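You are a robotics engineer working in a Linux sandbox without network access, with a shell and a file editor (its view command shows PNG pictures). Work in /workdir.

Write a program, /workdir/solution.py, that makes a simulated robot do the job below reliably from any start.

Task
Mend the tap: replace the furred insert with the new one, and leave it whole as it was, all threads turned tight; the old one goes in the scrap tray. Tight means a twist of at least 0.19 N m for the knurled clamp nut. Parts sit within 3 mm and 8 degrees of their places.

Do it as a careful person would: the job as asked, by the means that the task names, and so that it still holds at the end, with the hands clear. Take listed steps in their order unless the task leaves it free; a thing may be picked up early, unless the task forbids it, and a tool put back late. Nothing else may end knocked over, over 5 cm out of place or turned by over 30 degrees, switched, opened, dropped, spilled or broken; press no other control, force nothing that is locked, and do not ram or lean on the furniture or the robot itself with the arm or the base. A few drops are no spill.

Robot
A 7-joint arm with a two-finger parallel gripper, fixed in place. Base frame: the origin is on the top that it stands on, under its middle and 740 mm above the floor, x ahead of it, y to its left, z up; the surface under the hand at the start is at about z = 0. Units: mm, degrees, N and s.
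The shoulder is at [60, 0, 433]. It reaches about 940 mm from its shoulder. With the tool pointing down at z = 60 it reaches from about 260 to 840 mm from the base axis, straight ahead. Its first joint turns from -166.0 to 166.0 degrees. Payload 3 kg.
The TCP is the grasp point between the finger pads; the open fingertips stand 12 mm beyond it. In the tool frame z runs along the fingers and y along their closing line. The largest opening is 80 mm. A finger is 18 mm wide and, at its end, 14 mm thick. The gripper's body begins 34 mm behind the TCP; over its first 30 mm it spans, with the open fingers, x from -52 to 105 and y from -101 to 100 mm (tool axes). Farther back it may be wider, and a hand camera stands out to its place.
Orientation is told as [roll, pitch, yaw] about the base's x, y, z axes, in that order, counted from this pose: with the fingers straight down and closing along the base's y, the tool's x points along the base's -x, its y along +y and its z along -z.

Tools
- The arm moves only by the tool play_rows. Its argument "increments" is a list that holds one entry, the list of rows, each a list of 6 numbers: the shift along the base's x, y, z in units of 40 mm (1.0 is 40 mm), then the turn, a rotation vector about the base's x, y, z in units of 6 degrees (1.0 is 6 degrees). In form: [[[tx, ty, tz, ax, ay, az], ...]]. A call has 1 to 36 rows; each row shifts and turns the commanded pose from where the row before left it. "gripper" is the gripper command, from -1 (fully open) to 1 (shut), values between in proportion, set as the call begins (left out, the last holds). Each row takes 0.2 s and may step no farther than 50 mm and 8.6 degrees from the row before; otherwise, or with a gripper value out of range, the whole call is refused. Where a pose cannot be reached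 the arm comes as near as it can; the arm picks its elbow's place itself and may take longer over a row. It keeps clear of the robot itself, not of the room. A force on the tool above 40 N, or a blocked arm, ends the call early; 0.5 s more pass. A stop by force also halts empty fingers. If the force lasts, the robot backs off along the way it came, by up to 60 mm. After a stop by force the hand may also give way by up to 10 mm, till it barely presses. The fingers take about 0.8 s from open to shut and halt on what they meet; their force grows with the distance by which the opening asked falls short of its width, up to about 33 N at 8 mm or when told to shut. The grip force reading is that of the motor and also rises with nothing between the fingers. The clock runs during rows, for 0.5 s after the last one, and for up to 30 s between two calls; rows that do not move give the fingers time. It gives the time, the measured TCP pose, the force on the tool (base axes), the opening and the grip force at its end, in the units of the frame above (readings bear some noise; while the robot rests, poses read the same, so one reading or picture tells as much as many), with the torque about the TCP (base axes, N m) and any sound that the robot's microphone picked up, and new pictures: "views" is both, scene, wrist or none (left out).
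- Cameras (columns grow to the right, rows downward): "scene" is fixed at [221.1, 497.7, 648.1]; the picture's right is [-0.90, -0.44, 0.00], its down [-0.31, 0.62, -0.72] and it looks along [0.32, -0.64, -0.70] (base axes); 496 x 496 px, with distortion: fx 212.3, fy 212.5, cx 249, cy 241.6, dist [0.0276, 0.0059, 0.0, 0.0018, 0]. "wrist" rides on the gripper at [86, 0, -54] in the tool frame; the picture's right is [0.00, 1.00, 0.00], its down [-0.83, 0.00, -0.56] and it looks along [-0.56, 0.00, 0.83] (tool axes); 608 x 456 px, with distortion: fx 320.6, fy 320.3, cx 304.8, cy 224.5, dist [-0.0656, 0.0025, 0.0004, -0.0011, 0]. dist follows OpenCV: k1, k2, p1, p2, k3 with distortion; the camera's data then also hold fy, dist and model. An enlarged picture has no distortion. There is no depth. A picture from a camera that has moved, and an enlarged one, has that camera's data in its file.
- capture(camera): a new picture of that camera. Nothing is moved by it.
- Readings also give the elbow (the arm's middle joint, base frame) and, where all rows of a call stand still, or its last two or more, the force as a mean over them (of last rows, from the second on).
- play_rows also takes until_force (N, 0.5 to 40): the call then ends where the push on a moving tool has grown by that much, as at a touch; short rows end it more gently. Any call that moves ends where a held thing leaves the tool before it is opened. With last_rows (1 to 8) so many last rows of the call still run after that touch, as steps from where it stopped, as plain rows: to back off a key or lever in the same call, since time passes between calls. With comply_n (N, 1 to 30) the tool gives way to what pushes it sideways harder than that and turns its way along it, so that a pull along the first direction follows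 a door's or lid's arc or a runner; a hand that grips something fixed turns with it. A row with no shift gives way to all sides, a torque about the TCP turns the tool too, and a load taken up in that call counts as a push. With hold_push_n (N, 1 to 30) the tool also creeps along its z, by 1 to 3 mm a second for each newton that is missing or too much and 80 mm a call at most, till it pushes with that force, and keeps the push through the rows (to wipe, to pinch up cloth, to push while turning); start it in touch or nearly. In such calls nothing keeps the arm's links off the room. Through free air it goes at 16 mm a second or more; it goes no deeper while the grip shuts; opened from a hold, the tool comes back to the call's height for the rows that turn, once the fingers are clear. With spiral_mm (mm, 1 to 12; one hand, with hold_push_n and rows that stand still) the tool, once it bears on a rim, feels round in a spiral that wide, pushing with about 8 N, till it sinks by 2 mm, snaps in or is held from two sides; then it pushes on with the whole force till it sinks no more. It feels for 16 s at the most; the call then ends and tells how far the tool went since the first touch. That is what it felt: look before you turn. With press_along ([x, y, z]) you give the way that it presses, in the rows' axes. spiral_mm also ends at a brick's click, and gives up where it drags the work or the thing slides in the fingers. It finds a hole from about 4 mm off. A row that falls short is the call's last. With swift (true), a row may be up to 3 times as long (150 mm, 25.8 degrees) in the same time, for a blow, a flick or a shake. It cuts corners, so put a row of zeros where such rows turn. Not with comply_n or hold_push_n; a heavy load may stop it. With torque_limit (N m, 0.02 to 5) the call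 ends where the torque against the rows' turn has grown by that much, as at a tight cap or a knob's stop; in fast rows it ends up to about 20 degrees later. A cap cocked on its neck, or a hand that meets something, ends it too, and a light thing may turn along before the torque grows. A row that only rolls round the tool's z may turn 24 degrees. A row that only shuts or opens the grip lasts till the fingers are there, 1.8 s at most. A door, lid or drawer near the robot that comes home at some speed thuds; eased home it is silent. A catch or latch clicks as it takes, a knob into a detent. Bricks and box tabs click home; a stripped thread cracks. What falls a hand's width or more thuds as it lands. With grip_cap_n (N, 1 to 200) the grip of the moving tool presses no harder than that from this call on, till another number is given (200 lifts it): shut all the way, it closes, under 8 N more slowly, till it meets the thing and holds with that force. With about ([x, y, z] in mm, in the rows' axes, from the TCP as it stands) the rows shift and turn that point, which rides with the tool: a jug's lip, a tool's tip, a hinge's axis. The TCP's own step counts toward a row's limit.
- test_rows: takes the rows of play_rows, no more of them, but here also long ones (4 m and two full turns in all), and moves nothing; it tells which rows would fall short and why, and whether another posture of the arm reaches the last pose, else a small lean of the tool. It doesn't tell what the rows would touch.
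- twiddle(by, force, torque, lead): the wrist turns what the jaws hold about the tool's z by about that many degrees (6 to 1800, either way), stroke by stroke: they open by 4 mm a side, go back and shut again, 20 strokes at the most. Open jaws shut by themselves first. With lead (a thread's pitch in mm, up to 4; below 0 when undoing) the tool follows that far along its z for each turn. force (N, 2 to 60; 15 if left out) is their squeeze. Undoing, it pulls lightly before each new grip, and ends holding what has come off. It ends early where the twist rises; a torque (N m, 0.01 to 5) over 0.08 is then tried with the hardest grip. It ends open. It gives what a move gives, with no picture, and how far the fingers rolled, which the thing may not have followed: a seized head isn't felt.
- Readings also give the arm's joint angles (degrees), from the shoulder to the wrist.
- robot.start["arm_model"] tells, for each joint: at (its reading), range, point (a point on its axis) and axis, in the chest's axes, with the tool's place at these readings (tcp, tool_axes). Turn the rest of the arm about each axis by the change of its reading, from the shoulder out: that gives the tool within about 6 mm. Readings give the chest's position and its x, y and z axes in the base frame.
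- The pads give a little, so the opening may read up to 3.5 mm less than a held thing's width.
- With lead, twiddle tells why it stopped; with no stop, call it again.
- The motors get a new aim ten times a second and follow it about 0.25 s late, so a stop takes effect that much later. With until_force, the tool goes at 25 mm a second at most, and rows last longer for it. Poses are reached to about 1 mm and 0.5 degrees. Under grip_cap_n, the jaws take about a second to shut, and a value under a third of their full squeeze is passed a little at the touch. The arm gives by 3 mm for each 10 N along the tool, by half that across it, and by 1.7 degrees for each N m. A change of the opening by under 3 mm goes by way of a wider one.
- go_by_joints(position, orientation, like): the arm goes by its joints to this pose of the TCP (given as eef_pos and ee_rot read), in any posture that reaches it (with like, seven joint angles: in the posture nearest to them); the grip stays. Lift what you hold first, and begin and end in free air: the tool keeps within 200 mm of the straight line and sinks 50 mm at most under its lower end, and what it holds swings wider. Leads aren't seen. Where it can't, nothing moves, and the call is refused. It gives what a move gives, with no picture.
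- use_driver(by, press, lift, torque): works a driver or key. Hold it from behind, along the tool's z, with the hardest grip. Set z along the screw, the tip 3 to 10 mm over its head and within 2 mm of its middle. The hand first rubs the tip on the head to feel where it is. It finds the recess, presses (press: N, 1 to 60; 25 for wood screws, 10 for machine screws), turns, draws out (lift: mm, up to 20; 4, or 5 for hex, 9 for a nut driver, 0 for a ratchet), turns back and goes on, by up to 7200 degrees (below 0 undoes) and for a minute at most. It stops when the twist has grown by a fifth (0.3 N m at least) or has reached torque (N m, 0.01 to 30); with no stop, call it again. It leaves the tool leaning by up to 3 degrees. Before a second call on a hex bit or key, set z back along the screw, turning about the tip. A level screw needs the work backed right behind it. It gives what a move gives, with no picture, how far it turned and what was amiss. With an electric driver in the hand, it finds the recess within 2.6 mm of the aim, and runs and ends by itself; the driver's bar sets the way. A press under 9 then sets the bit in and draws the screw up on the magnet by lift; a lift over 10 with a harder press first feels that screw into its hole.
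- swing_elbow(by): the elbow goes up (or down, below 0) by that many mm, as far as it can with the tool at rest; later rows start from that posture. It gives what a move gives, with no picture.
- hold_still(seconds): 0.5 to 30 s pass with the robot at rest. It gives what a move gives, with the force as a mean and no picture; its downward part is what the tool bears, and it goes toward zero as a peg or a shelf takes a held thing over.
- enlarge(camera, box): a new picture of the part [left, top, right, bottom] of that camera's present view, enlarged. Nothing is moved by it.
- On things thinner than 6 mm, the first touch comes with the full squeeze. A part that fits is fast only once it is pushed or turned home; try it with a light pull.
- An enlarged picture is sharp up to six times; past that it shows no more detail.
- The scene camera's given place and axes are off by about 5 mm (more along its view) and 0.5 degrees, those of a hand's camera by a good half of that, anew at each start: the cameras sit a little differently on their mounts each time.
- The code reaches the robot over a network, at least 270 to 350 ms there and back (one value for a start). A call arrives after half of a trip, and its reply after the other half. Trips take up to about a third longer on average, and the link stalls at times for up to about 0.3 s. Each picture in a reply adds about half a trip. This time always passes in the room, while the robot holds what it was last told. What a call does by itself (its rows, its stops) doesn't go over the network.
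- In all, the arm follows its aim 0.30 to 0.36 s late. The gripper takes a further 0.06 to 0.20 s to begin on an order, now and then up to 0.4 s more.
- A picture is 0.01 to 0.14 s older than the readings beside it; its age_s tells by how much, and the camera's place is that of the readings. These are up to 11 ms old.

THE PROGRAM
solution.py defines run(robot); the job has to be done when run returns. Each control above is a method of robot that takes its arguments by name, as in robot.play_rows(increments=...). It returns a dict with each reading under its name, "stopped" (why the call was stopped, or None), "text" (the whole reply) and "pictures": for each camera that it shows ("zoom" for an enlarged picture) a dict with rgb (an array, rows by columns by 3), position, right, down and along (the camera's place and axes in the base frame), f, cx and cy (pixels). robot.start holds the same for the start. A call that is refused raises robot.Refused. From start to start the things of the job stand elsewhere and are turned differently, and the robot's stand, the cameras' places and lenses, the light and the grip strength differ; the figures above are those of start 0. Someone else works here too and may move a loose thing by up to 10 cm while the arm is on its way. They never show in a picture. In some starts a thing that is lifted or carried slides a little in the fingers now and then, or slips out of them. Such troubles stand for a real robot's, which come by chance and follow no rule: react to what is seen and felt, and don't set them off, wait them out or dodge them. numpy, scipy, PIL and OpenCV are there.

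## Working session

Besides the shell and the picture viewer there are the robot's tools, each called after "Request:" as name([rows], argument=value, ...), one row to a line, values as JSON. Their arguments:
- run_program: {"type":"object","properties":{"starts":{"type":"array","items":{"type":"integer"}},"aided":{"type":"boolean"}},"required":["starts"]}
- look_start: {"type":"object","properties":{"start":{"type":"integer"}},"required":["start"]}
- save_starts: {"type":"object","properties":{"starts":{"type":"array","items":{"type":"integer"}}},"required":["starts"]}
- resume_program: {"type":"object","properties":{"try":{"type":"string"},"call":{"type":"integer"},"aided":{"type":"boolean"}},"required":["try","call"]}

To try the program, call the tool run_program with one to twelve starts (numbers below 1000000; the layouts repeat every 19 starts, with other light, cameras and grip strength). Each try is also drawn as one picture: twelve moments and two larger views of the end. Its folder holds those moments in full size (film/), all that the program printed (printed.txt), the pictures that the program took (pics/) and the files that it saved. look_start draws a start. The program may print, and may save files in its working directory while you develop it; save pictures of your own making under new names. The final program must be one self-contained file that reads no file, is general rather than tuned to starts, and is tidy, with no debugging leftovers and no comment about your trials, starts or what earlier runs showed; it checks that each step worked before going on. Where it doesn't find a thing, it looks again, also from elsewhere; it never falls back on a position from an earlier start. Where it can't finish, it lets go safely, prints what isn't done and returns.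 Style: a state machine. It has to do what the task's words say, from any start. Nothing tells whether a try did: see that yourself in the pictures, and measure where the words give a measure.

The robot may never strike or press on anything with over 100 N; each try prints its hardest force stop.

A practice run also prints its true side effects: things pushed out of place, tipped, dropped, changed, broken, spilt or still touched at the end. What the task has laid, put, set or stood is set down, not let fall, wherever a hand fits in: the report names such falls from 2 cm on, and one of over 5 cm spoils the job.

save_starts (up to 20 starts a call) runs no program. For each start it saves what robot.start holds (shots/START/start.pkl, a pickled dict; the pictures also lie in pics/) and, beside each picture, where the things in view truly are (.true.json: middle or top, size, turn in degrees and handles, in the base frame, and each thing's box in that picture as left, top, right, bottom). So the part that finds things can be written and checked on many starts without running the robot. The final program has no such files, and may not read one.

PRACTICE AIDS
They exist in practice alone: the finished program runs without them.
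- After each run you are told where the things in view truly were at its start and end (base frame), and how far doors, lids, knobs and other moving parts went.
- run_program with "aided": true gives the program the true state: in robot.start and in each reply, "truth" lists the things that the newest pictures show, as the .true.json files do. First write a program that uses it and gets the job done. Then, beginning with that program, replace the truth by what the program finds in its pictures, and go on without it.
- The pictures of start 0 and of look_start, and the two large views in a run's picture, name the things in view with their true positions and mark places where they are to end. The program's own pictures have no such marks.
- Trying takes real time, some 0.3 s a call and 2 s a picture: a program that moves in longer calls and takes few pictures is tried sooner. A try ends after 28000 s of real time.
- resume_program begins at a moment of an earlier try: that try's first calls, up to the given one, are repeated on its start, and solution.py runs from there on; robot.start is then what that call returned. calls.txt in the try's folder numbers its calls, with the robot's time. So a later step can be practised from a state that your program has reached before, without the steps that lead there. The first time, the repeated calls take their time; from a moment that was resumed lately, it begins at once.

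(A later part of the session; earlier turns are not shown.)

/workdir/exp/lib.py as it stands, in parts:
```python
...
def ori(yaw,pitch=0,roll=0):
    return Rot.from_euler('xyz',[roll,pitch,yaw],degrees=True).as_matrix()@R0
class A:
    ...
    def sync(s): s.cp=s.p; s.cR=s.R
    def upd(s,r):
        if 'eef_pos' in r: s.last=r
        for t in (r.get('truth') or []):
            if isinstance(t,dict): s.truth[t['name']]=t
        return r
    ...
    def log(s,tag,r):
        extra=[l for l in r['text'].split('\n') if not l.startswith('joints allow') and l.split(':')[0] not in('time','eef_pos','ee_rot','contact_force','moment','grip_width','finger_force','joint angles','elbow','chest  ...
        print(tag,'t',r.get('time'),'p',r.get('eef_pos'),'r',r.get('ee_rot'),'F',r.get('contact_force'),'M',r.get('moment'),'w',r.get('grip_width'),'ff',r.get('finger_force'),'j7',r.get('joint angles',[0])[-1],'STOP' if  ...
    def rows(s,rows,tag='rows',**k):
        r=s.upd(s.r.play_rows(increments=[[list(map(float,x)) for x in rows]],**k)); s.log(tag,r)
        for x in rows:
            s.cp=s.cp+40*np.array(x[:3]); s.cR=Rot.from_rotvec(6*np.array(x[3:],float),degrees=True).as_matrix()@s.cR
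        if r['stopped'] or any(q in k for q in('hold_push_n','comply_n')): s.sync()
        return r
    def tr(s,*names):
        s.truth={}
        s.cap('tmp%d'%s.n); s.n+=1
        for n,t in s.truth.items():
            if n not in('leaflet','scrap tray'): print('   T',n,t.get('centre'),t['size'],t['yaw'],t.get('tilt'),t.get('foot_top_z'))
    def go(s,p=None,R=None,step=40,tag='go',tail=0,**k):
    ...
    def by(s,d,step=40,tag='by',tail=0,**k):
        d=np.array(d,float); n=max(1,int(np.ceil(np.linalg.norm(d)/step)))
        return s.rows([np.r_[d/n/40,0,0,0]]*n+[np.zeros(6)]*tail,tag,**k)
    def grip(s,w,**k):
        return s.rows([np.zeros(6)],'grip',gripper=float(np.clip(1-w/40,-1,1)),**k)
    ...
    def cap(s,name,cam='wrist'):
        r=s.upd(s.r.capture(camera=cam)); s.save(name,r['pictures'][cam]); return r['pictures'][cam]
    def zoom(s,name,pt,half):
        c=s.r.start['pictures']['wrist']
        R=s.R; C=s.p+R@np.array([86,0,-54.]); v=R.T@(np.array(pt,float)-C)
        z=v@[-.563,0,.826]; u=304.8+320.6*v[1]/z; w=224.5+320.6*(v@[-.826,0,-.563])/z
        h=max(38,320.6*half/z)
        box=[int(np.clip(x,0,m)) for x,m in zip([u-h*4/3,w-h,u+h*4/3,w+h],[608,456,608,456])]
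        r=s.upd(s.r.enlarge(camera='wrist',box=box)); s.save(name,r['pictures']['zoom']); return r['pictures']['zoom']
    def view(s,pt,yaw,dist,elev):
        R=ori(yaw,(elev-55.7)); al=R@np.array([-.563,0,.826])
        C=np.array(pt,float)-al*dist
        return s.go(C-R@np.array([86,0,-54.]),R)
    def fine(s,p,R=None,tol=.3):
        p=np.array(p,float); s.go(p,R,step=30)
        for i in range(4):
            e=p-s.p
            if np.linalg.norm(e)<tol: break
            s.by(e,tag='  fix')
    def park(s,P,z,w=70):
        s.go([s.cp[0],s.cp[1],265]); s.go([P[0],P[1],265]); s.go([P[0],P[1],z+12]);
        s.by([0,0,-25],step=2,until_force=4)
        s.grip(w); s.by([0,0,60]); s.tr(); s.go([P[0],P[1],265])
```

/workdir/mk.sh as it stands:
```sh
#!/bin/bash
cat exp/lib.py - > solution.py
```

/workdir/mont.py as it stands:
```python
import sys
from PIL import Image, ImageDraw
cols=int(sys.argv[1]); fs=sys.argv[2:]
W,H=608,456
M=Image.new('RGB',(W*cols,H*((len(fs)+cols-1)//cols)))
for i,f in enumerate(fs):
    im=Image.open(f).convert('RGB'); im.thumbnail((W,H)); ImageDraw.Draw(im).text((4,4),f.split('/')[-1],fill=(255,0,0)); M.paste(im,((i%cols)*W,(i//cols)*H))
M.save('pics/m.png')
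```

Request:
resume_program(try="runs/005_start2", call=28, aided=true)

```text
start 2: the program crashed; ended at 70 s after 19 calls; force stops 0; side effects: none; picture: runs/006_start2/film.png
truly, at the start (base frame, mm): new insert middle [335.0, 77.0, 14.0], turned -111.0 degrees; tap shroud middle [570.0, -78.0, 121.0], turned 180.0 degrees; heat stop ring middle [570.0, -78.0, 160.0], turned -180.0 degrees; tap lever middle [533.0, -78.0, 176.0], turned 180.0 degrees; scrap tray top [260.0, -108.0, 4.0], turned 180.0 degrees
truly, at the end (base frame, mm): new insert middle [335.0, 77.0, 14.0], turned -111.0 degrees; tap cartridge middle [570.0, -78.0, 146.0], turned 180.0 degrees; tap shroud middle [570.0, -78.0, 121.0], turned 180.0 degrees; heat stop ring middle [521.0, 58.0, 17.0], turned 180.0 degrees; tap lever middle [562.0, 61.0, 11.0], turned 180.0 degrees; scrap tray top [260.0, -108.0, 4.0], turned 180.0 degrees; leaflet middle [327.0, -308.0, 133.0], turned 177.0 degrees; scrap tray middle [260.0, -108.0, 13.0], turned 180.0 degrees
.2, 0.0] F [-0.1, -0.9, 0.5] M [-0.02, 0.03, 0.0] w 31.6 ff 45.0 j7 -11.0  []
go t 57.1 p [517.8, 59.5, 264.3] r [-0.4, -0.3, 0.0] F [0.2, -0.4, -0.9] M [0.01, 0.01, 0.03] w 31.6 ff 46.0 j7 7.8  []
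go t 59.3 p [521.0, 58.0, 28.2] r [0.1, -0.5, 0.0] F [-0.6, -1.7, 4.7] M [-0.02, -0.06, 0.02] w 31.6 ff 44.6 j7 -0.3  []
by t 60.7 p [520.9, 58.2, 27.7] r [0.0, -0.5, 0.0] F [-0.2, -0.1, 0.4] M [0.02, 0.01, 0.01] w 31.6 ff 45.0 j7 -0.3 STOP ["stopped in row 3: the force on the tool changed by as much as was asked; the commanded pose now lies on the row's line, as far along as the tool got"]
grip t 62.3 p [520.7, 57.9, 27.8] r [0.1, -0.2, 0.0] F [-0.1, -0.7, -1.0] M [0.02, 0.02, 0.01] w 79.9 ff 0.1 j7 -0.3  ['mean force: [0.05, 0.08, -0.03]']
by t 63.6 p [520.4, 58.8, 87.2] r [0.1, -0.2, 0.0] F [-0.1, 0.3, 0.5] M [0.02, 0.03, 0.02] w 79.9 ff 0.1 j7 0.5  []
   T new insert [335.0, 77.0, 14.0] [35.0, 35.0, 28.0] -111.0 0 [0.0, 28.0]
   T tap shroud [570.0, -78.0, 121.0] [56.0, 56.0, 66.0] 180.0 0 [88.0, 154.0]
   T heat stop ring [521.0, 58.0, 17.0] [33.0, 33.0, 8.0] 180.0 7 [11.0, 23.0]
   T tap lever [562.0, 61.0, 11.0] [111.0, 38.0, 26.0] 180.0 7 [-9.0, 30.0]
go t 66.5 p [516.2, 59.7, 263.7] r [0.0, -0.2, 0.0] F [0.0, 0.3, -0.2] M [0.06, 0.01, -0.04] w 79.9 ff 0.0 j7 7.1  []
go t 68.2 p [567.9, -77.9, 265.4] r [0.2, -0.1, 0.0] F [0.2, -0.8, 0.5] M [0.0, 0.05, 0.01] w 79.9 ff 0.0 j7 -11.9  []
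go t 69.6 p [567.6, -78.3, 210.5] r [0.1, -0.1, 0.0] F [1.3, 0.3, -1.0] M [-0.01, 0.02, 0.02] w 79.9 ff 0.0 j7 -14.5  []
   T new insert [335.0, 77.0, 14.0] [35.0, 35.0, 28.0] -111.0 0 [0.0, 28.0]
   T tap cartridge [570.0, -78.0, 146.0] [35.0, 35.0, 72.0] 180.0 0 [110.0, 182.0]
   T tap shroud [570.0, -78.0, 121.0] [56.0, 56.0, 66.0] 180.0 0 [88.0, 154.0]
   T heat stop ring [521.0, 58.0, 17.0] [33.0, 33.0, 8.0] 180.0 7 [11.0, 23.0]
   T tap lever [562.0, 61.0, 11.0] [111.0, 38.0, 26.0] 180.0 7 [-9.0, 30.0]
Traceback (most recent call last):
  File "solution.py", line 86, in run
    a.go(T+[0,0,265]); a.go(T+[0,0,210]); a.tr(); a.zoom('a1',T+[0,0,160],30)
                                                  ~~~~~~^^^^^^^^^^^^^^^^^^^^^
  File "solution.py", line 58, in zoom
    c=s.r.start['pictures']['wrist']
      ~~~~~~~~~~~~~~~~~~~~~^^^^^^^^^
KeyError: 'wrist'
```

```bash
cd /workdir; sed -i "/c=s.r.start\['pictures'\]/d" exp/lib.py
./mk.sh <<'E'
def run(robot):
    a=A(robot)
    T=np.array([570,-78,0.])
    a.fine(T+[0,0,169],ori(0))
    a.grip(0)
    a.by([0,0,30],step=5,tail=2)
    a.tr()
    a.park([690,60],13,60)
    a.go(T+[0,0,265]); a.go(T+[0,0,210]); a.grip(80); a.tr(); a.zoom('a1',T+[0,0,160],30)
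    a.fine(T+[0,0,152])
    a.cap('a2')
    a.grip(0)
    a.by([0,0,4],step=2,tail=2,until_force=15)
    a.by([0,0,10],step=2,tail=2,until_force=15)
    a.tr()
E
```

```text
(no output)
```

Request:
resume_program(try="runs/005_start2", call=28, aided=true)

```text
start 2: the program ran to its end; ended at 88 s after 31 calls; force stops 0; side effects: ut tap shroud is still touched; picture: runs/007_start2/film.png
truly, at the start (base frame, mm): new insert middle [335.0, 77.0, 14.0], turned -111.0 degrees; tap shroud middle [570.0, -78.0, 121.0], turned 180.0 degrees; heat stop ring middle [570.0, -78.0, 160.0], turned -180.0 degrees; tap lever middle [533.0, -78.0, 176.0], turned 180.0 degrees; scrap tray top [260.0, -108.0, 4.0], turned 180.0 degrees
truly, at the end (base frame, mm): new insert middle [335.0, 77.0, 14.0], turned -111.0 degrees; tap cartridge middle [569.0, -78.0, 146.0], turned 180.0 degrees; pressure ring middle [570.0, -78.0, 138.0], turned 180.0 degrees; tap shroud middle [571.0, -79.0, 136.0], turned 180.0 degrees; heat stop ring middle [689.0, 59.0, 4.0], turned 180.0 degrees; tap lever middle [561.0, 60.0, 11.0], turned 180.0 degrees; knurled clamp nut middle [570.0, -78.0, 117.0], turned 180.0 degrees; scrap tray top [260.0, -108.0, 4.0], turned 180.0 degrees; leaflet middle [327.0, -308.0, 133.0], turned 177.0 degrees; scrap tray middle [260.0, -108.0, 13.0], turned 180.0 degrees
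0.3] M [0.0, 0.01, -0.01] w 60.0 ff 0.3 j7 2.7  []
go t 70.0 p [568.8, -77.9, 266.1] r [-0.3, -0.3, -0.1] F [-0.5, -0.2, 0.3] M [0.0, -0.02, 0.02] w 60.0 ff 0.0 j7 -10.8  []
go t 71.3 p [569.2, -79.3, 211.2] r [-0.3, -0.2, -0.1] F [0.2, 0.7, 0.3] M [0.05, 0.02, -0.03] w 60.0 ff 0.0 j7 -13.1  []
grip t 72.9 p [569.0, -78.9, 210.9] r [-0.3, -0.3, 0.0] F [-0.1, 0.6, 0.5] M [0.0, -0.03, -0.02] w 79.9 ff 0.2 j7 -13.1  ['mean force: [-0.24, -0.01, 0.17]']
   T new insert [335.0, 77.0, 14.0] [35.0, 35.0, 28.0] -111.0 0 [0.0, 28.0]
   T tap cartridge [569.0, -78.0, 146.0] [35.0, 35.0, 72.0] 180.0 0 [110.0, 182.0]
   T tap shroud [570.0, -78.0, 121.0] [56.0, 56.0, 66.0] 180.0 0 [88.0, 154.0]
   T heat stop ring [689.0, 59.0, 4.0] [33.0, 33.0, 8.0] 180.0 0 [0.0, 8.0]
   T tap lever [561.0, 60.0, 11.0] [111.0, 38.0, 26.0] 180.0 7 [-9.0, 30.0]
go t 75.9 p [569.5, -77.1, 151.5] r [-0.3, -0.2, -0.1] F [-0.4, -0.3, 0.2] M [0.03, 0.0, -0.01] w 79.9 ff 0.0 j7 -15.2  []
  fix t 77.0 p [570.3, -78.1, 152.9] r [-0.3, -0.2, 0.0] F [-0.5, 0.4, -0.7] M [-0.02, 0.0, 0.01] w 79.9 ff 0.0 j7 -15.3  []
  fix t 78.2 p [570.3, -78.1, 151.9] r [-0.3, -0.3, 0.0] F [-0.6, 0.3, 0.0] M [0.02, -0.01, -0.01] w 79.9 ff 0.1 j7 -15.3  []
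  fix t 79.4 p [569.4, -77.9, 151.8] r [-0.3, -0.3, 0.0] F [0.7, 0.0, -0.5] M [0.02, 0.03, -0.01] w 79.9 ff 0.1 j7 -15.3  []
  fix t 80.5 p [570.1, -78.0, 151.8] r [-0.3, -0.2, 0.0] F [0.2, 0.5, 0.5] M [0.02, -0.01, -0.01] w 79.9 ff 0.1 j7 -15.3  []
grip t 83.5 p [570.2, -78.0, 151.8] r [-0.3, -0.3, 0.0] F [-0.1, -0.7, 0.7] M [0.02, -0.02, -0.02] w 55.1 ff 44.9 j7 -15.3  ['mean force: [-0.18, -0.18, 0.03]']
by t 85.4 p [570.0, -78.1, 155.9] r [-0.3, -0.3, 0.0] F [0.3, 0.3, -0.7] M [-0.01, -0.01, 0.05] w 55.1 ff 45.5 j7 -15.2  ['mean force: [0.09, 0.09, -1.05]']
by t 87.8 p [571.0, -78.7, 166.3] r [-0.3, -0.3, 0.0] F [0.6, 0.1, -0.4] M [-0.01, 0.0, 0.0] w 55.1 ff 45.2 j7 -14.8  ['mean force: [0.12, -0.14, -1.01]']
   T new insert [335.0, 77.0, 14.0] [35.0, 35.0, 28.0] -111.0 0 [0.0, 28.0]
   T tap cartridge [569.0, -78.0, 146.0] [35.0, 35.0, 72.0] 180.0 0 [110.0, 182.0]
   T pressure ring [570.0, -78.0, 138.0] [38.0, 38.0, 8.0] 180.0 0 [134.0, 142.0]
   T tap shroud [571.0, -79.0, 136.0] [56.0, 56.0, 66.0] 180.0 0 [103.0, 169.0]
   T heat stop ring [689.0, 59.0, 4.0] [33.0, 33.0, 8.0] 180.0 0 [0.0, 8.0]
   T tap lever [561.0, 60.0, 11.0] [111.0, 38.0, 26.0] 180.0 7 [-9.0, 30.0]
   T knurled clamp nut [570.0, -78.0, 117.0] [48.0, 48.0, 56.0] 180.0 0 [89.0, 145.0]
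```

```bash
cd /workdir; ./mk.sh <<'E'
def run(robot):
    a=A(robot)
    T=np.array([570,-78,0.])
    a.by([0,0,90],step=8)
    a.tr()
    a.park([680,170],64,80)
    a.zoom('a0',[680,170,40],60)
    a.go(T+[0,0,265]); a.go(T+[0,0,210]); a.tr(); a.zoom('a1',T+[0,0,150],40)
    a.view(T+[0,0,130],0,190,35); a.tr(); a.zoom('a2',T+[0,0,130],50)
    a.go(T+[0,0,210],ori(0))
    a.fine(T+[0,0,151])
    a.cap('a3')
    for i in range(3):
        r=a.upd(robot.twiddle(by=-180,force=30,lead=-2)); a.log('tw',r); print(r['text'][-400:]); a.sync()
        a.tr()
E
```

```text
(no output)
```

Request:
resume_program(try="runs/007_start2", call=59, aided=true)

```text
start 2: the program ran to its end; ended at 190 s after 31 calls; force stops 0; side effects: none; picture: runs/008_start2/film.png
truly, at the start (base frame, mm): new insert middle [335.0, 77.0, 14.0], turned -111.0 degrees; tap shroud middle [570.0, -78.0, 121.0], turned 180.0 degrees; heat stop ring middle [570.0, -78.0, 160.0], turned -180.0 degrees; tap lever middle [533.0, -78.0, 176.0], turned 180.0 degrees; scrap tray top [260.0, -108.0, 4.0], turned 180.0 degrees
truly, at the end (base frame, mm): new insert middle [335.0, 77.0, 14.0], turned -111.0 degrees; tap cartridge middle [569.0, -78.0, 146.0], turned 180.0 degrees; pressure ring middle [569.0, -78.0, 138.0], turned 180.0 degrees; tap shroud middle [680.0, 170.0, 33.0], turned -180.0 degrees; heat stop ring middle [689.0, 58.0, 4.0], turned 180.0 degrees; tap lever middle [561.0, 60.0, 11.0], turned 180.0 degrees; knurled clamp nut middle [570.0, -78.0, 120.0], turned 1.0 degrees; scrap tray top [260.0, -108.0, 4.0], turned 180.0 degrees; leaflet middle [327.0, -308.0, 133.0], turned 177.0 degrees; scrap tray middle [260.0, -108.0, 13.0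], turned 180.0 degrees
, 33.0, 8.0] 180.0 0 [0.0, 8.0]
   T tap lever [561.0, 60.0, 11.0] [111.0, 38.0, 26.0] 180.0 7 [-9.0, 30.0]
   T knurled clamp nut [570.0, -78.0, 118.0] [48.0, 48.0, 56.0] 1.0 0 [90.0, 146.0]
tw t 166.6 p [569.7, -78.1, 151.8] r [0.1, 0.0, 179.9] F [0.2, 0.4, 0.3] M [0.05, 0.04, 0.03] w 71.8 ff 0.0 j7 -167.3  ['mean force: [-0.15, -0.06, -0.05]', 'fingers rolled: -180.0', 'strokes: 2']
 [569.7, -78.1, 151.8]
ee_rot: [0.1, 0.0, 179.9]
contact_force: [0.2, 0.4, 0.3]
mean force: [-0.15, -0.06, -0.05]
moment: [0.05, 0.04, 0.03]
grip_width: 71.8
finger_force: 0.0
joint angles: [-38.6, 28.5, 26.4, 131.8, -30.1, 25.3, -167.3]
elbow: [253.1, -106.0, 675.6]
chest position: [-0.0, 0.1, 433.1]
chest axes: [[1.0, 0.0, 0.0], [0.0, 1.0, 0.0], [0.0, 0.0, 1.0]]
fingers rolled: -180.0
strokes: 2
   T new insert [335.0, 77.0, 14.0] [35.0, 35.0, 28.0] -111.0 0 [0.0, 28.0]
   T tap cartridge [569.0, -78.0, 146.0] [35.0, 35.0, 72.0] 180.0 0 [110.0, 182.0]
   T pressure ring [569.0, -78.0, 138.0] [38.0, 38.0, 8.0] 180.0 0 [134.0, 142.0]
   T tap shroud [680.0, 170.0, 33.0] [56.0, 56.0, 66.0] -180.0 0 [0.0, 66.0]
   T heat stop ring [689.0, 58.0, 4.0] [33.0, 33.0, 8.0] 180.0 0 [0.0, 8.0]
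   T tap lever [561.0, 60.0, 11.0] [111.0, 38.0, 26.0] 180.0 7 [-9.0, 30.0]
   T knurled clamp nut [570.0, -78.0, 119.0] [48.0, 48.0, 56.0] -179.0 0 [91.0, 147.0]
tw t 189.3 p [570.0, -78.0, 152.6] r [0.1, 0.1, -180.0] F [-0.8, -0.5, 0.7] M [0.01, -0.01, 0.0] w 72.9 ff 0.0 j7 -165.9  ['mean force: [-0.29, 0.08, 0.08]', 'fingers rolled: -180.0', 'strokes: 2']
[570.0, -78.0, 152.6]
ee_rot: [0.1, 0.1, -180.0]
contact_force: [-0.8, -0.5, 0.7]
mean force: [-0.29, 0.08, 0.08]
moment: [0.01, -0.01, 0.0]
grip_width: 72.9
finger_force: 0.0
joint angles: [-40.7, 29.0, 28.4, 131.6, -32.2, 25.8, -165.9]
elbow: [249.3, -110.5, 676.4]
chest position: [-0.0, 0.1, 433.1]
chest axes: [[1.0, 0.0, 0.0], [0.0, 1.0, 0.0], [0.0, 0.0, 1.0]]
fingers rolled: -180.0
strokes: 2
   T new insert [335.0, 77.0, 14.0] [35.0, 35.0, 28.0] -111.0 0 [0.0, 28.0]
   T tap cartridge [569.0, -78.0, 146.0] [35.0, 35.0, 72.0] 180.0 0 [110.0, 182.0]
   T pressure ring [569.0, -78.0, 138.0] [38.0, 38.0, 8.0] 180.0 0 [134.0, 142.0]
   T tap shroud [680.0, 170.0, 33.0] [56.0, 56.0, 66.0] -180.0 0 [0.0, 66.0]
   T heat stop ring [689.0, 58.0, 4.0] [33.0, 33.0, 8.0] 180.0 0 [0.0, 8.0]
   T tap lever [561.0, 60.0, 11.0] [111.0, 38.0, 26.0] 180.0 7 [-9.0, 30.0]
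   T knurled clamp nut [570.0, -78.0, 120.0] [48.0, 48.0, 56.0] 1.0 0 [92.0, 148.0]
```

```bash
cd /workdir; grep -E '^(tw|by|grip)' runs/008_start2/printed.txt | cut -c1-260; python3 mont.py 3 runs/008_start2/{a0,a1,a2,a3,tmp4,tmp6}.png
```

```text
by t 90.3 p [569.8, -77.7, 256.2] r [-0.3, -0.2, 0.0] F [0.0, 0.1, -1.1] M [0.01, -0.02, 0.0] w 54.9 ff 44.9 j7 -11.0  []
by t 99.3 p [679.7, 170.3, 63.6] r [-0.2, -0.4, -0.1] F [-0.5, 0.2, -0.1] M [0.06, -0.05, -0.02] w 54.9 ff 44.8 j7 12.8 STOP ["stopped in row 9: the force on the tool changed by as much as was asked; the commanded pose now lies on the row's line, as far along 
grip t 100.7 p [679.6, 170.4, 63.6] r [-0.2, -0.3, 0.0] F [-0.3, -0.3, -0.2] M [-0.01, 0.01, 0.01] w 80.3 ff 0.0 j7 12.8  ['mean force: [-0.29, 0.04, 0.08]']
by t 102.2 p [679.3, 170.4, 123.9] r [-0.3, -0.3, 0.0] F [0.5, -0.5, 0.7] M [0.0, 0.0, -0.03] w 80.3 ff 0.1 j7 13.1  []
tw t 143.9 p [570.7, -78.0, 151.5] r [0.2, -0.1, 179.7] F [0.5, -0.3, -0.3] M [0.0, 0.0, -0.04] w 72.2 ff 0.0 j7 -168.9  ['mean force: [-0.23, -0.04, -0.09]', 'fingers rolled: -180.0', 'strokes: 3']
grip_width: 72.2
tw t 166.6 p [569.7, -78.1, 151.8] r [0.1, 0.0, 179.9] F [0.2, 0.4, 0.3] M [0.05, 0.04, 0.03] w 71.8 ff 0.0 j7 -167.3  ['mean force: [-0.15, -0.06, -0.05]', 'fingers rolled: -180.0', 'strokes: 2']
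grip_width: 71.8
tw t 189.3 p [570.0, -78.0, 152.6] r [0.1, 0.1, -180.0] F [-0.8, -0.5, 0.7] M [0.01, -0.01, 0.0] w 72.9 ff 0.0 j7 -165.9  ['mean force: [-0.29, 0.08, 0.08]', 'fingers rolled: -180.0', 'strokes: 2']
grip_width: 72.9
```

View /workdir/pics/m.png

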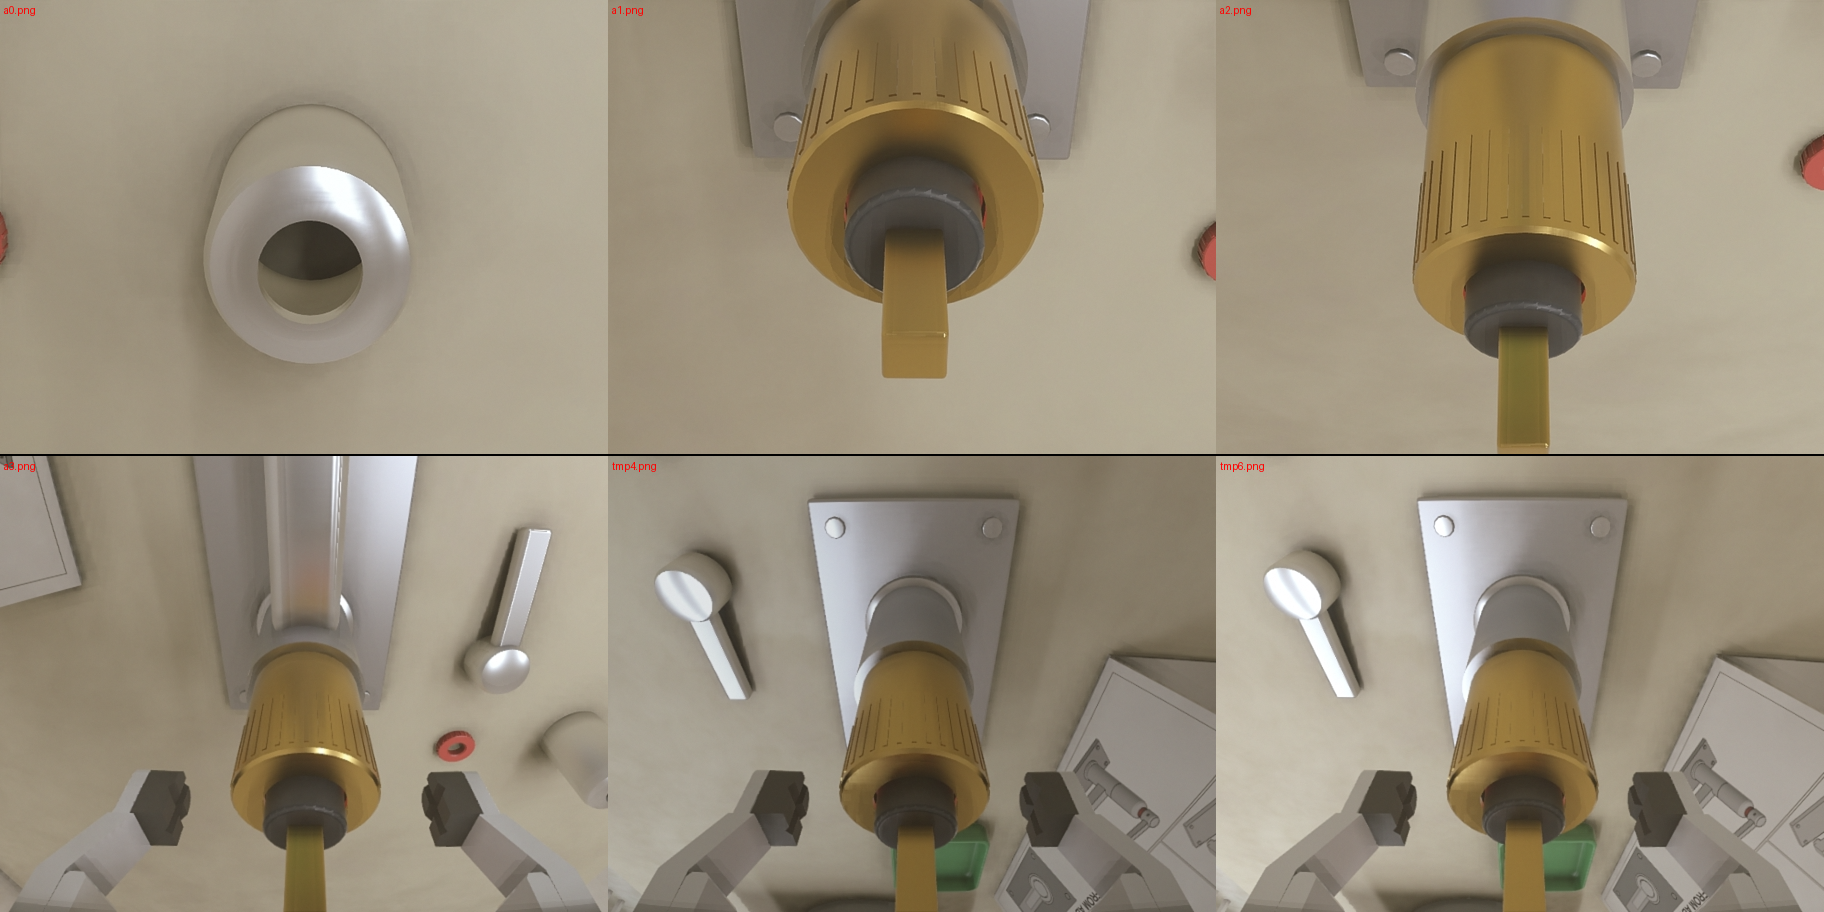

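```bash
cd /workdir; sed -i "s/if n not in('leaflet','scrap tray'): print/if n not in('leaflet','scrap tray') and (not names or any(q in n for q in names)): print/" exp/lib.py; ./mk.sh <<'E'
def run(robot):
    a=A(robot)
    T=np.array([570,-78,0.])
    for i in range(8):
        r=a.upd(robot.twiddle(by=-180,force=30,lead=-2)); a.log('tw',r); a.sync()
        a.tr('nut','cart','press')
        if r['grip_width']<55: break
E
```

```text
(no output)
```

Request:
resume_program(try="runs/008_start2", call=90, aided=true)

```text
start 2: the program ran to its end; ended at 276 s after 8 calls; force stops 0; side effects: ut tap nut is still touched; picture: runs/009_start2/film.png
truly, at the start (base frame, mm): new insert middle [335.0, 77.0, 14.0], turned -111.0 degrees; tap shroud middle [570.0, -78.0, 121.0], turned 180.0 degrees; heat stop ring middle [570.0, -78.0, 160.0], turned -180.0 degrees; tap lever middle [533.0, -78.0, 176.0], turned 180.0 degrees; scrap tray top [260.0, -108.0, 4.0], turned 180.0 degrees
truly, at the end (base frame, mm): new insert middle [335.0, 77.0, 14.0], turned -111.0 degrees; tap cartridge middle [570.0, -78.0, 146.0], turned 180.0 degrees; tap shroud middle [680.0, 170.0, 33.0], turned 180.0 degrees; heat stop ring middle [689.0, 58.0, 4.0], turned 180.0 degrees; tap lever middle [561.0, 60.0, 11.0], turned 180.0 degrees; knurled clamp nut middle [570.0, -78.0, 128.0], turned 0.0 degrees; scrap tray top [260.0, -108.0, 4.0], turned 180.0 degrees; leaflet middle [327.0, -308.0, 133.0], turned 177.0 degrees; scrap tray middle [260.0, -108.0, 13.0], turned 180.0 degrees
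tw t 209.1 p [569.6, -77.9, 152.7] r [0.0, -0.1, 179.6] F [0.0, 0.1, -0.2] M [0.0, -0.01, -0.01] w 72.7 ff 0.1 j7 -164.9  ['mean force: [0.08, -0.09, -0.01]', 'fingers rolled: -180.0', 'strokes: 2']
   T tap cartridge [569.0, -78.0, 146.0] [35.0, 35.0, 72.0] 180.0 0 [110.0, 182.0]
   T pressure ring [569.0, -78.0, 138.0] [38.0, 38.0, 8.0] 180.0 0 [134.0, 142.0]
   T knurled clamp nut [570.0, -78.0, 120.0] [48.0, 48.0, 56.0] -179.0 0 [92.0, 148.0]
tw t 231.4 p [570.2, -78.0, 153.3] r [0.1, -0.1, 179.3] F [0.2, 0.1, -0.4] M [0.05, 0.03, -0.03] w 72.7 ff 0.0 j7 -163.8  ['mean force: [0.04, -0.23, 0.28]', 'fingers rolled: -180.0', 'strokes: 2']
   T tap cartridge [569.0, -78.0, 146.0] [35.0, 35.0, 72.0] 180.0 0 [110.0, 182.0]
   T pressure ring [569.0, -78.0, 138.0] [38.0, 38.0, 8.0] 180.0 0 [134.0, 142.0]
   T knurled clamp nut [570.0, -78.0, 121.0] [48.0, 48.0, 56.0] 1.0 0 [93.0, 149.0]
tw t 254.8 p [570.1, -77.6, 154.9] r [0.0, 0.0, 179.2] F [0.5, 0.3, 0.0] M [0.01, -0.02, -0.03] w 72.7 ff 0.0 j7 -163.3  ['mean force: [0.13, -0.1, -0.41]', 'fingers rolled: -180.0', 'strokes: 2']
   T tap cartridge [569.0, -78.0, 146.0] [35.0, 35.0, 72.0] 180.0 0 [110.0, 182.0]
   T pressure ring [569.0, -78.0, 138.0] [38.0, 38.0, 8.0] 180.0 0 [134.0, 142.0]
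   T knurled clamp nut [570.0, -78.0, 122.0] [48.0, 48.0, 56.0] -179.0 0 [94.0, 150.0]
tw t 274.9 p [569.4, -77.8, 160.1] r [0.1, -0.1, 179.4] F [0.4, 0.3, -2.0] M [0.02, 0.0, -0.01] w 47.7 ff 26.7 j7 -163.4 STOP ['fingers rolled: -180.0', 'strokes: 2', 'stopped: it has come off its thread and is still held']
   T tap cartridge [570.0, -78.0, 146.0] [35.0, 35.0, 72.0] 180.0 0 [110.0, 182.0]
   T knurled clamp nut [570.0, -78.0, 127.0] [48.0, 48.0, 56.0] 0.0 1 [99.0, 156.0]
```

```bash
cd /workdir; ./mk.sh <<'E'
def run(robot):
    a=A(robot)
    T=np.array([570,-78,0.])
    a.grip(0)
    a.by([0,0,100],step=6)
    a.tr()
    a.go(None,ori(90));a.go(None,ori(0))
    a.park([580,190],62,80)
    a.zoom('a0',[580,190,40],60)
    a.go(T+[0,0,265]); a.go(T+[0,0,200]); a.tr('cart','press','furr'); a.zoom('a1',T+[0,0,140],45)
    a.view(T+[0,0,130],0,190,25); a.tr('cart','press','furr'); a.zoom('a2',T+[0,0,130],55)
    a.go(T+[0,0,210],ori(0))
E
```

```text
(no output)
```

Request:
resume_program(try="runs/009_start2", call=98, aided=true)

```text
start 2: the program ran to its end; ended at 351 s after 22 calls; force stops 0; side effects: none; picture: runs/010_start2/film.png
truly, at the start (base frame, mm): new insert middle [335.0, 77.0, 14.0], turned -111.0 degrees; tap shroud middle [570.0, -78.0, 121.0], turned 180.0 degrees; heat stop ring middle [570.0, -78.0, 160.0], turned -180.0 degrees; tap lever middle [533.0, -78.0, 176.0], turned 180.0 degrees; scrap tray top [260.0, -108.0, 4.0], turned 180.0 degrees
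truly, at the end (base frame, mm): new insert middle [335.0, 77.0, 14.0], turned -111.0 degrees; tap cartridge middle [570.0, -78.0, 146.0], turned -180.0 degrees; pressure ring middle [569.0, -79.0, 138.0], turned 180.0 degrees; tap shroud middle [680.0, 170.0, 33.0], turned 180.0 degrees; heat stop ring middle [689.0, 58.0, 4.0], turned 180.0 degrees; tap lever middle [561.0, 60.0, 11.0], turned 180.0 degrees; knurled clamp nut middle [570.0, -78.0, 122.0], turned -144.0 degrees; scrap tray top [260.0, -108.0, 4.0], turned 180.0 degrees; leaflet middle [327.0, -308.0, 133.0], turned 177.0 degrees; scrap tray middle [260.0, -108.0, 13.0], turned 180.0 degrees
0.0, 8.0]
   T tap lever [561.0, 60.0, 11.0] [111.0, 38.0, 26.0] 180.0 7 [-9.0, 30.0]
   T knurled clamp nut [570.0, -78.0, 122.0] [48.0, 48.0, 56.0] -144.0 0 [94.0, 150.0]
go t 321.6 p [570.1, -77.5, 216.5] r [0.1, 0.1, 89.7] F [0.3, 0.1, 1.1] M [0.02, 0.03, 0.04] w 0.0 ff 34.4 j7 -88.3  []
go t 324.9 p [571.0, -77.2, 215.9] r [0.0, -0.1, -0.1] F [-0.2, 0.2, -0.4] M [0.05, -0.06, -0.01] w 0.0 ff 33.6 j7 -4.8  []
go t 326.3 p [569.9, -75.6, 262.3] r [0.0, -0.2, 0.1] F [0.4, 0.3, -0.1] M [0.02, 0.0, -0.01] w 0.0 ff 33.5 j7 -6.5  []
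go t 328.7 p [580.7, 189.4, 265.2] r [-0.1, -0.1, 0.0] F [0.3, 1.2, 0.1] M [-0.06, 0.0, -0.04] w 0.0 ff 34.0 j7 25.6  []
go t 330.6 p [581.8, 190.4, 73.6] r [0.0, 0.0, 0.1] F [0.1, 0.6, 0.4] M [0.01, 0.01, -0.02] w 0.0 ff 33.2 j7 34.5  []
by t 334.2 p [579.3, 190.1, 49.6] r [0.0, -0.1, 0.1] F [-0.6, 0.2, 0.4] M [0.02, 0.01, 0.0] w 0.0 ff 34.2 j7 35.2  []
grip t 336.0 p [579.7, 189.9, 49.8] r [0.0, -0.1, 0.1] F [-0.3, 0.5, 0.9] M [0.01, -0.01, 0.0] w 79.7 ff 0.1 j7 35.2  ['mean force: [-0.16, 0.06, -0.02]']
by t 337.4 p [579.4, 191.1, 108.0] r [0.0, -0.1, 0.1] F [0.4, 0.4, -0.5] M [0.0, -0.03, -0.04] w 79.7 ff 0.0 j7 33.4  []
   T new insert [335.0, 77.0, 14.0] [35.0, 35.0, 28.0] -111.0 0 [0.0, 28.0]
   T tap shroud [680.0, 170.0, 33.0] [56.0, 56.0, 66.0] 180.0 0 [0.0, 66.0]
   T heat stop ring [689.0, 58.0, 4.0] [33.0, 33.0, 8.0] 180.0 0 [0.0, 8.0]
   T tap lever [561.0, 60.0, 11.0] [111.0, 38.0, 26.0] 180.0 7 [-9.0, 30.0]
   T knurled clamp nut [570.0, -78.0, 122.0] [48.0, 48.0, 56.0] -144.0 0 [94.0, 150.0]
go t 339.9 p [580.7, 189.6, 262.0] r [0.1, -0.2, 0.0] F [0.7, 0.7, -0.9] M [0.0, 0.04, 0.01] w 79.7 ff 0.0 j7 25.8  []
go t 343.1 p [567.9, -78.1, 264.7] r [0.2, -0.1, 0.1] F [-0.9, -0.3, 0.9] M [0.02, 0.01, -0.03] w 79.7 ff 0.1 j7 -7.4  []
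go t 344.4 p [570.2, -75.8, 200.6] r [0.0, 0.0, 0.1] F [0.7, -1.0, 0.2] M [0.03, 0.01, 0.05] w 79.7 ff 0.1 j7 -3.7  []
   T tap cartridge [570.0, -78.0, 146.0] [35.0, 35.0, 72.0] -180.0 0 [110.0, 182.0]
   T pressure ring [569.0, -79.0, 138.0] [38.0, 38.0, 8.0] 180.0 0 [134.0, 142.0]
go t 347.7 p [498.2, -77.8, 208.0] r [-0.1, -30.7, -0.1] F [-1.2, -0.6, -0.1] M [-0.01, -0.02, 0.0] w 79.7 ff 0.1 j7 -11.8  []
   T tap cartridge [570.0, -78.0, 146.0] [35.0, 35.0, 72.0] -180.0 0 [110.0, 182.0]
   T pressure ring [569.0, -79.0, 138.0] [38.0, 38.0, 8.0] 180.0 0 [134.0, 142.0]
go t 351.0 p [569.8, -78.6, 209.5] r [0.2, 0.2, 0.0] F [0.0, -0.5, 0.4] M [-0.03, -0.02, 0.0] w 79.7 ff 0.0 j7 -5.5  []
```

```bash
cd /workdir; head -5 runs/010_start2/printed.txt | cut -c1-460; tail -25 runs/010_start2/calls.txt | head -8; python3 mont.py 3 runs/009_start2/tmp3.png runs/010_start2/{tmp0,a2}.png
```

```text
grip t 314.7 p [568.9, -77.0, 162.5] r [0.8, 0.2, 173.7] F [-0.1, -0.1, 0.2] M [0.03, -0.03, 0.0] w 23.5 ff 44.8 j7 -157.8  ['mean force: [0.04, 0.07, 0.04]']
by t 317.6 p [570.6, -77.2, 216.6] r [0.9, 0.6, 173.7] F [0.4, -0.4, 0.3] M [0.0, 0.0, -0.02] w 0.0 ff 34.3 j7 -163.8 STOP ['stopped in row 11: the held thing left the tool; the commanded pose is now the measured one']
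   T new insert [335.0, 77.0, 14.0] [35.0, 35.0, 28.0] -111.0 0 [0.0, 28.0]
   T tap cartridge [570.0, -78.0, 146.0] [35.0, 35.0, 72.0] -180.0 0 [110.0, 182.0]
   T pressure ring [569.0, -79.0, 138.0] [38.0, 38.0, 8.0] 180.0 0 [134.0, 142.0]
96 251.4 s capture
97 312.5 s twiddle
98 312.7 s capture
99 314.7 s play_rows
100 317.6 s play_rows
101 317.9 s capture
102 321.6 s play_rows
103 324.9 s play_rows
```

View /workdir/pics/m.png

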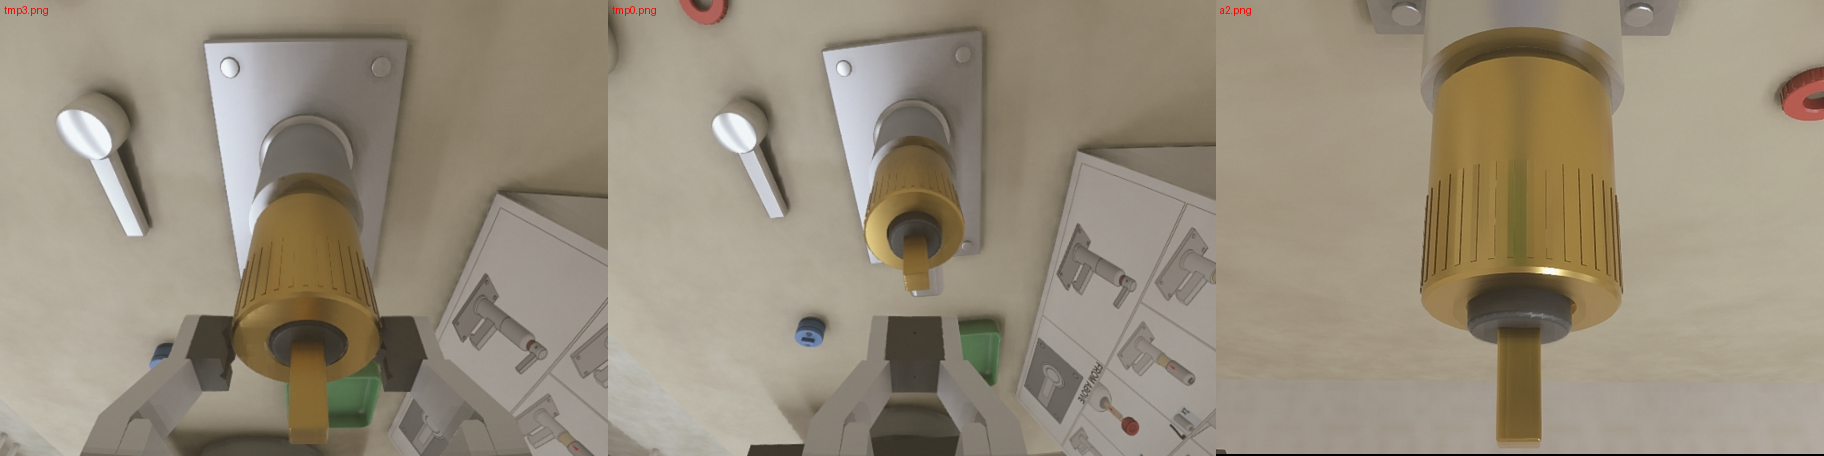

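```bash
cd /workdir; cat >> exp/lib.py <<'E'
    def roll(s,deg,dz=0,rate=20,**k):
        n=int(np.ceil(abs(deg)/rate))
        return s.rows([[0,0,dz/n/40,0,0,deg/n/6]]*n,'roll',**k)
E
./mk.sh <<'E'
def run(robot):
    a=A(robot)
    T=np.array([570,-78,0.])
    a.fine(T+[0,0,152])
    a.by([0,0,-14],step=1,until_force=3)
    a.by([0,0,2])
    a.fine(T+[0,0,151])
    a.roll(-100)
    a.grip(0)
    a.roll(240,1.3)
    a.by([0,0,4],step=1,until_force=6)
    a.by([0,0,100],step=6)
    a.tr()
    a.go(None,ori(90));a.go(None,ori(0))
    a.park([580,190],62,80)
    a.zoom('a0',[580,190,40],60)
    a.go(T+[0,0,265]); a.go(T+[0,0,200]); a.tr('cart','press','furr'); a.zoom('a1',T+[0,0,140],45)
    a.view(T+[0,0,130],0,190,25); a.tr('cart','press','furr'); a.zoom('a2',T+[0,0,130],55)
    a.go(T+[0,0,210],ori(0))
E
```

```text
(no output)
```

Request:
resume_program(try="runs/010_start2", call=120, aided=true)

```text
start 2: the program ran to its end; ended at 407 s after 33 calls; force stops 0; side effects: none; picture: runs/011_start2/film.png
truly, at the start (base frame, mm): new insert middle [335.0, 77.0, 14.0], turned -111.0 degrees; tap shroud middle [570.0, -78.0, 121.0], turned 180.0 degrees; heat stop ring middle [570.0, -78.0, 160.0], turned -180.0 degrees; tap lever middle [533.0, -78.0, 176.0], turned 180.0 degrees; scrap tray top [260.0, -108.0, 4.0], turned 180.0 degrees
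truly, at the end (base frame, mm): new insert middle [335.0, 77.0, 14.0], turned -111.0 degrees; tap cartridge middle [570.0, -78.0, 146.0], turned -180.0 degrees; pressure ring middle [569.0, -78.0, 138.0], turned 180.0 degrees; tap shroud middle [680.0, 170.0, 33.0], turned 180.0 degrees; heat stop ring middle [689.0, 58.0, 4.0], turned 180.0 degrees; tap lever middle [561.0, 60.0, 11.0], turned 180.0 degrees; knurled clamp nut middle [580.0, 190.0, 28.0], turned -45.0 degrees; furred insert middle [570.0, -78.0, 102.0], turned 178.0 degrees; scrap tray top [260.0, -108.0, 4.0], turned 180.0 degrees; leaflet middle [327.0, -308.0, 133.0], turned 177.0 degrees; scrap tray middle [260.0, -108.0, 13.0], turned 180.0 degrees
2, -0.2, 0.3] F [0.5, -0.2, -0.7] M [0.01, -0.01, 0.02] w 47.8 ff 45.3 j7 -2.9  []
go t 382.9 p [569.4, -77.8, 265.6] r [-0.2, -0.2, 0.0] F [0.4, -0.3, -1.9] M [0.02, 0.02, -0.05] w 47.8 ff 44.9 j7 -3.3  []
go t 385.3 p [579.4, 190.2, 263.6] r [-0.3, -0.2, -0.1] F [-0.8, 0.0, -2.1] M [-0.02, -0.01, 0.02] w 47.8 ff 45.1 j7 31.4  []
go t 387.2 p [579.5, 191.2, 75.0] r [-0.2, -0.2, -0.2] F [-0.5, 0.7, -2.5] M [0.02, 0.0, 0.0] w 47.8 ff 44.6 j7 44.8  []
by t 390.4 p [579.7, 190.3, 57.2] r [-0.2, -0.2, -0.1] F [0.2, 0.2, -1.5] M [-0.03, 0.01, 0.0] w 47.8 ff 45.1 j7 45.3 STOP ["stopped in row 12: the force on the tool changed by as much as was asked; the commanded pose now lies on the row's line, as far along as the tool got"]
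grip t 392.0 p [579.9, 190.3, 57.3] r [-0.2, -0.2, -0.1] F [0.0, 0.5, -0.1] M [0.02, 0.03, -0.01] w 79.4 ff 0.0 j7 45.3  ['mean force: [0.21, 0.01, -0.46]']
by t 393.3 p [579.5, 190.5, 116.5] r [-0.2, -0.3, -0.2] F [0.6, 0.4, 0.5] M [-0.01, 0.0, -0.03] w 79.4 ff 0.0 j7 42.2  []
   T new insert [335.0, 77.0, 14.0] [35.0, 35.0, 28.0] -111.0 0 [0.0, 28.0]
   T tap shroud [680.0, 170.0, 33.0] [56.0, 56.0, 66.0] 180.0 0 [0.0, 66.0]
   T heat stop ring [689.0, 58.0, 4.0] [33.0, 33.0, 8.0] 180.0 0 [0.0, 8.0]
   T tap lever [561.0, 60.0, 11.0] [111.0, 38.0, 26.0] 180.0 7 [-9.0, 30.0]
   T knurled clamp nut [580.0, 190.0, 28.0] [48.0, 48.0, 56.0] -45.0 0 [0.0, 56.0]
go t 395.9 p [579.4, 187.8, 266.0] r [-0.2, -0.3, -0.2] F [-0.4, -0.2, 0.6] M [0.01, -0.01, -0.03] w 79.4 ff 0.0 j7 30.5  []
go t 399.0 p [569.6, -78.5, 263.2] r [-0.1, -0.2, -0.1] F [0.3, 0.5, 0.0] M [0.0, 0.02, 0.0] w 79.4 ff 0.1 j7 -2.9  []
go t 400.3 p [570.1, -79.5, 198.4] r [-0.3, -0.2, -0.1] F [0.6, -0.1, 0.3] M [-0.03, -0.03, 0.03] w 79.4 ff 0.2 j7 2.7  []
   T tap cartridge [570.0, -78.0, 146.0] [35.0, 35.0, 72.0] -180.0 0 [110.0, 182.0]
   T pressure ring [569.0, -78.0, 138.0] [38.0, 38.0, 8.0] 180.0 0 [134.0, 142.0]
   T furred insert [570.0, -78.0, 102.0] [35.0, 35.0, 28.0] 178.0 0 [88.0, 116.0]
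go t 403.7 p [499.7, -80.5, 208.0] r [-0.2, -30.6, 0.2] F [-0.4, 0.6, 0.1] M [0.01, -0.02, 0.0] w 79.4 ff 0.0 j7 0.0  []
   T tap cartridge [570.0, -78.0, 146.0] [35.0, 35.0, 72.0] -180.0 0 [110.0, 182.0]
   T pressure ring [569.0, -78.0, 138.0] [38.0, 38.0, 8.0] 180.0 0 [134.0, 142.0]
   T furred insert [570.0, -78.0, 102.0] [35.0, 35.0, 28.0] 178.0 0 [88.0, 116.0]
go t 407.2 p [571.5, -78.7, 209.4] r [-0.2, 0.3, 0.2] F [0.0, 0.2, -1.1] M [0.0, 0.01, -0.01] w 79.4 ff 0.1 j7 5.4  []
```

```bash
cd /workdir; head -16 runs/011_start2/printed.txt | cut -c1-160; python3 mont.py 3 runs/011_start2/{a0,a1,a2}.png; tail -1 runs/011_start2/calls.txt
```

```text
go t 351.9 p [569.9, -76.4, 150.1] r [0.2, 0.1, 0.0] F [-0.9, 0.7, 0.8] M [-0.01, -0.01, 0.0] w 79.6 ff 0.0 j7 -3.0  []
  fix t 353.1 p [570.8, -78.5, 153.3] r [0.2, 0.1, 0.0] F [-0.2, -0.2, -0.8] M [0.01, -0.02, -0.01] w 79.6 ff 0.1 j7 -3.3  []
  fix t 354.2 p [569.8, -77.4, 152.1] r [0.2, 0.1, 0.0] F [0.1, 0.0, -0.6] M [0.0, 0.04, 0.01] w 79.6 ff 0.0 j7 -3.2  []
  fix t 355.5 p [569.8, -78.2, 152.1] r [0.2, 0.1, 0.0] F [-0.7, -0.1, 0.8] M [0.01, 0.01, 0.0] w 79.6 ff 0.2 j7 -3.3  []
  fix t 356.7 p [569.7, -78.1, 153.1] r [0.2, 0.1, 0.0] F [1.2, 0.5, 0.3] M [0.0, 0.02, -0.02] w 79.6 ff 0.1 j7 -3.3  []
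by t 359.1 p [569.9, -78.1, 147.8] r [0.2, 0.1, 0.0] F [1.0, -1.6, 0.2] M [-0.01, 0.03, -0.04] w 79.6 ff 0.0 j7 -3.1 STOP ["stopped in row 8: the force on the t
by t 360.2 p [569.8, -77.9, 150.0] r [0.2, 0.1, 0.0] F [0.4, 0.3, -0.1] M [0.02, 0.0, -0.01] w 79.6 ff 0.0 j7 -3.2  []
go t 361.4 p [569.9, -78.0, 150.9] r [0.2, 0.1, 0.0] F [0.2, 0.9, 0.2] M [-0.04, 0.0, -0.04] w 79.6 ff 0.1 j7 -3.2  []
roll t 363.3 p [569.8, -77.2, 150.9] r [0.1, 0.1, -100.3] F [0.1, 0.7, 0.4] M [0.0, 0.01, -0.01] w 79.6 ff 0.1 j7 81.2  []
grip t 365.5 p [570.4, -77.8, 150.9] r [0.1, 0.1, -99.9] F [0.3, 0.3, 0.2] M [-0.01, -0.01, 0.01] w 47.8 ff 44.5 j7 80.8  ['mean force: [0.49, -0.24, -0.03]']
roll t 368.9 p [570.1, -78.2, 151.0] r [0.0, 0.0, 140.1] F [0.3, -0.3, 0.4] M [-0.03, 0.01, 0.01] w 47.8 ff 44.9 j7 -122.9  []
by t 370.7 p [569.7, -78.3, 154.8] r [0.1, 0.0, 140.0] F [0.3, 0.2, -1.9] M [0.02, 0.02, 0.01] w 47.8 ff 44.6 j7 -123.2  []
by t 375.1 p [569.4, -78.6, 256.5] r [0.1, 0.0, 140.0] F [0.4, 0.6, -1.3] M [0.02, 0.03, -0.04] w 47.8 ff 45.0 j7 -135.5  []
   T new insert [335.0, 77.0, 14.0] [35.0, 35.0, 28.0] -111.0 0 [0.0, 28.0]
   T tap cartridge [570.0, -78.0, 146.0] [35.0, 35.0, 72.0] -180.0 0 [110.0, 182.0]
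   T pressure ring [569.0, -78.0, 138.0] [38.0, 38.0, 8.0] 180.0 0 [134.0, 142.0]
153 407.2 s play_rows
```

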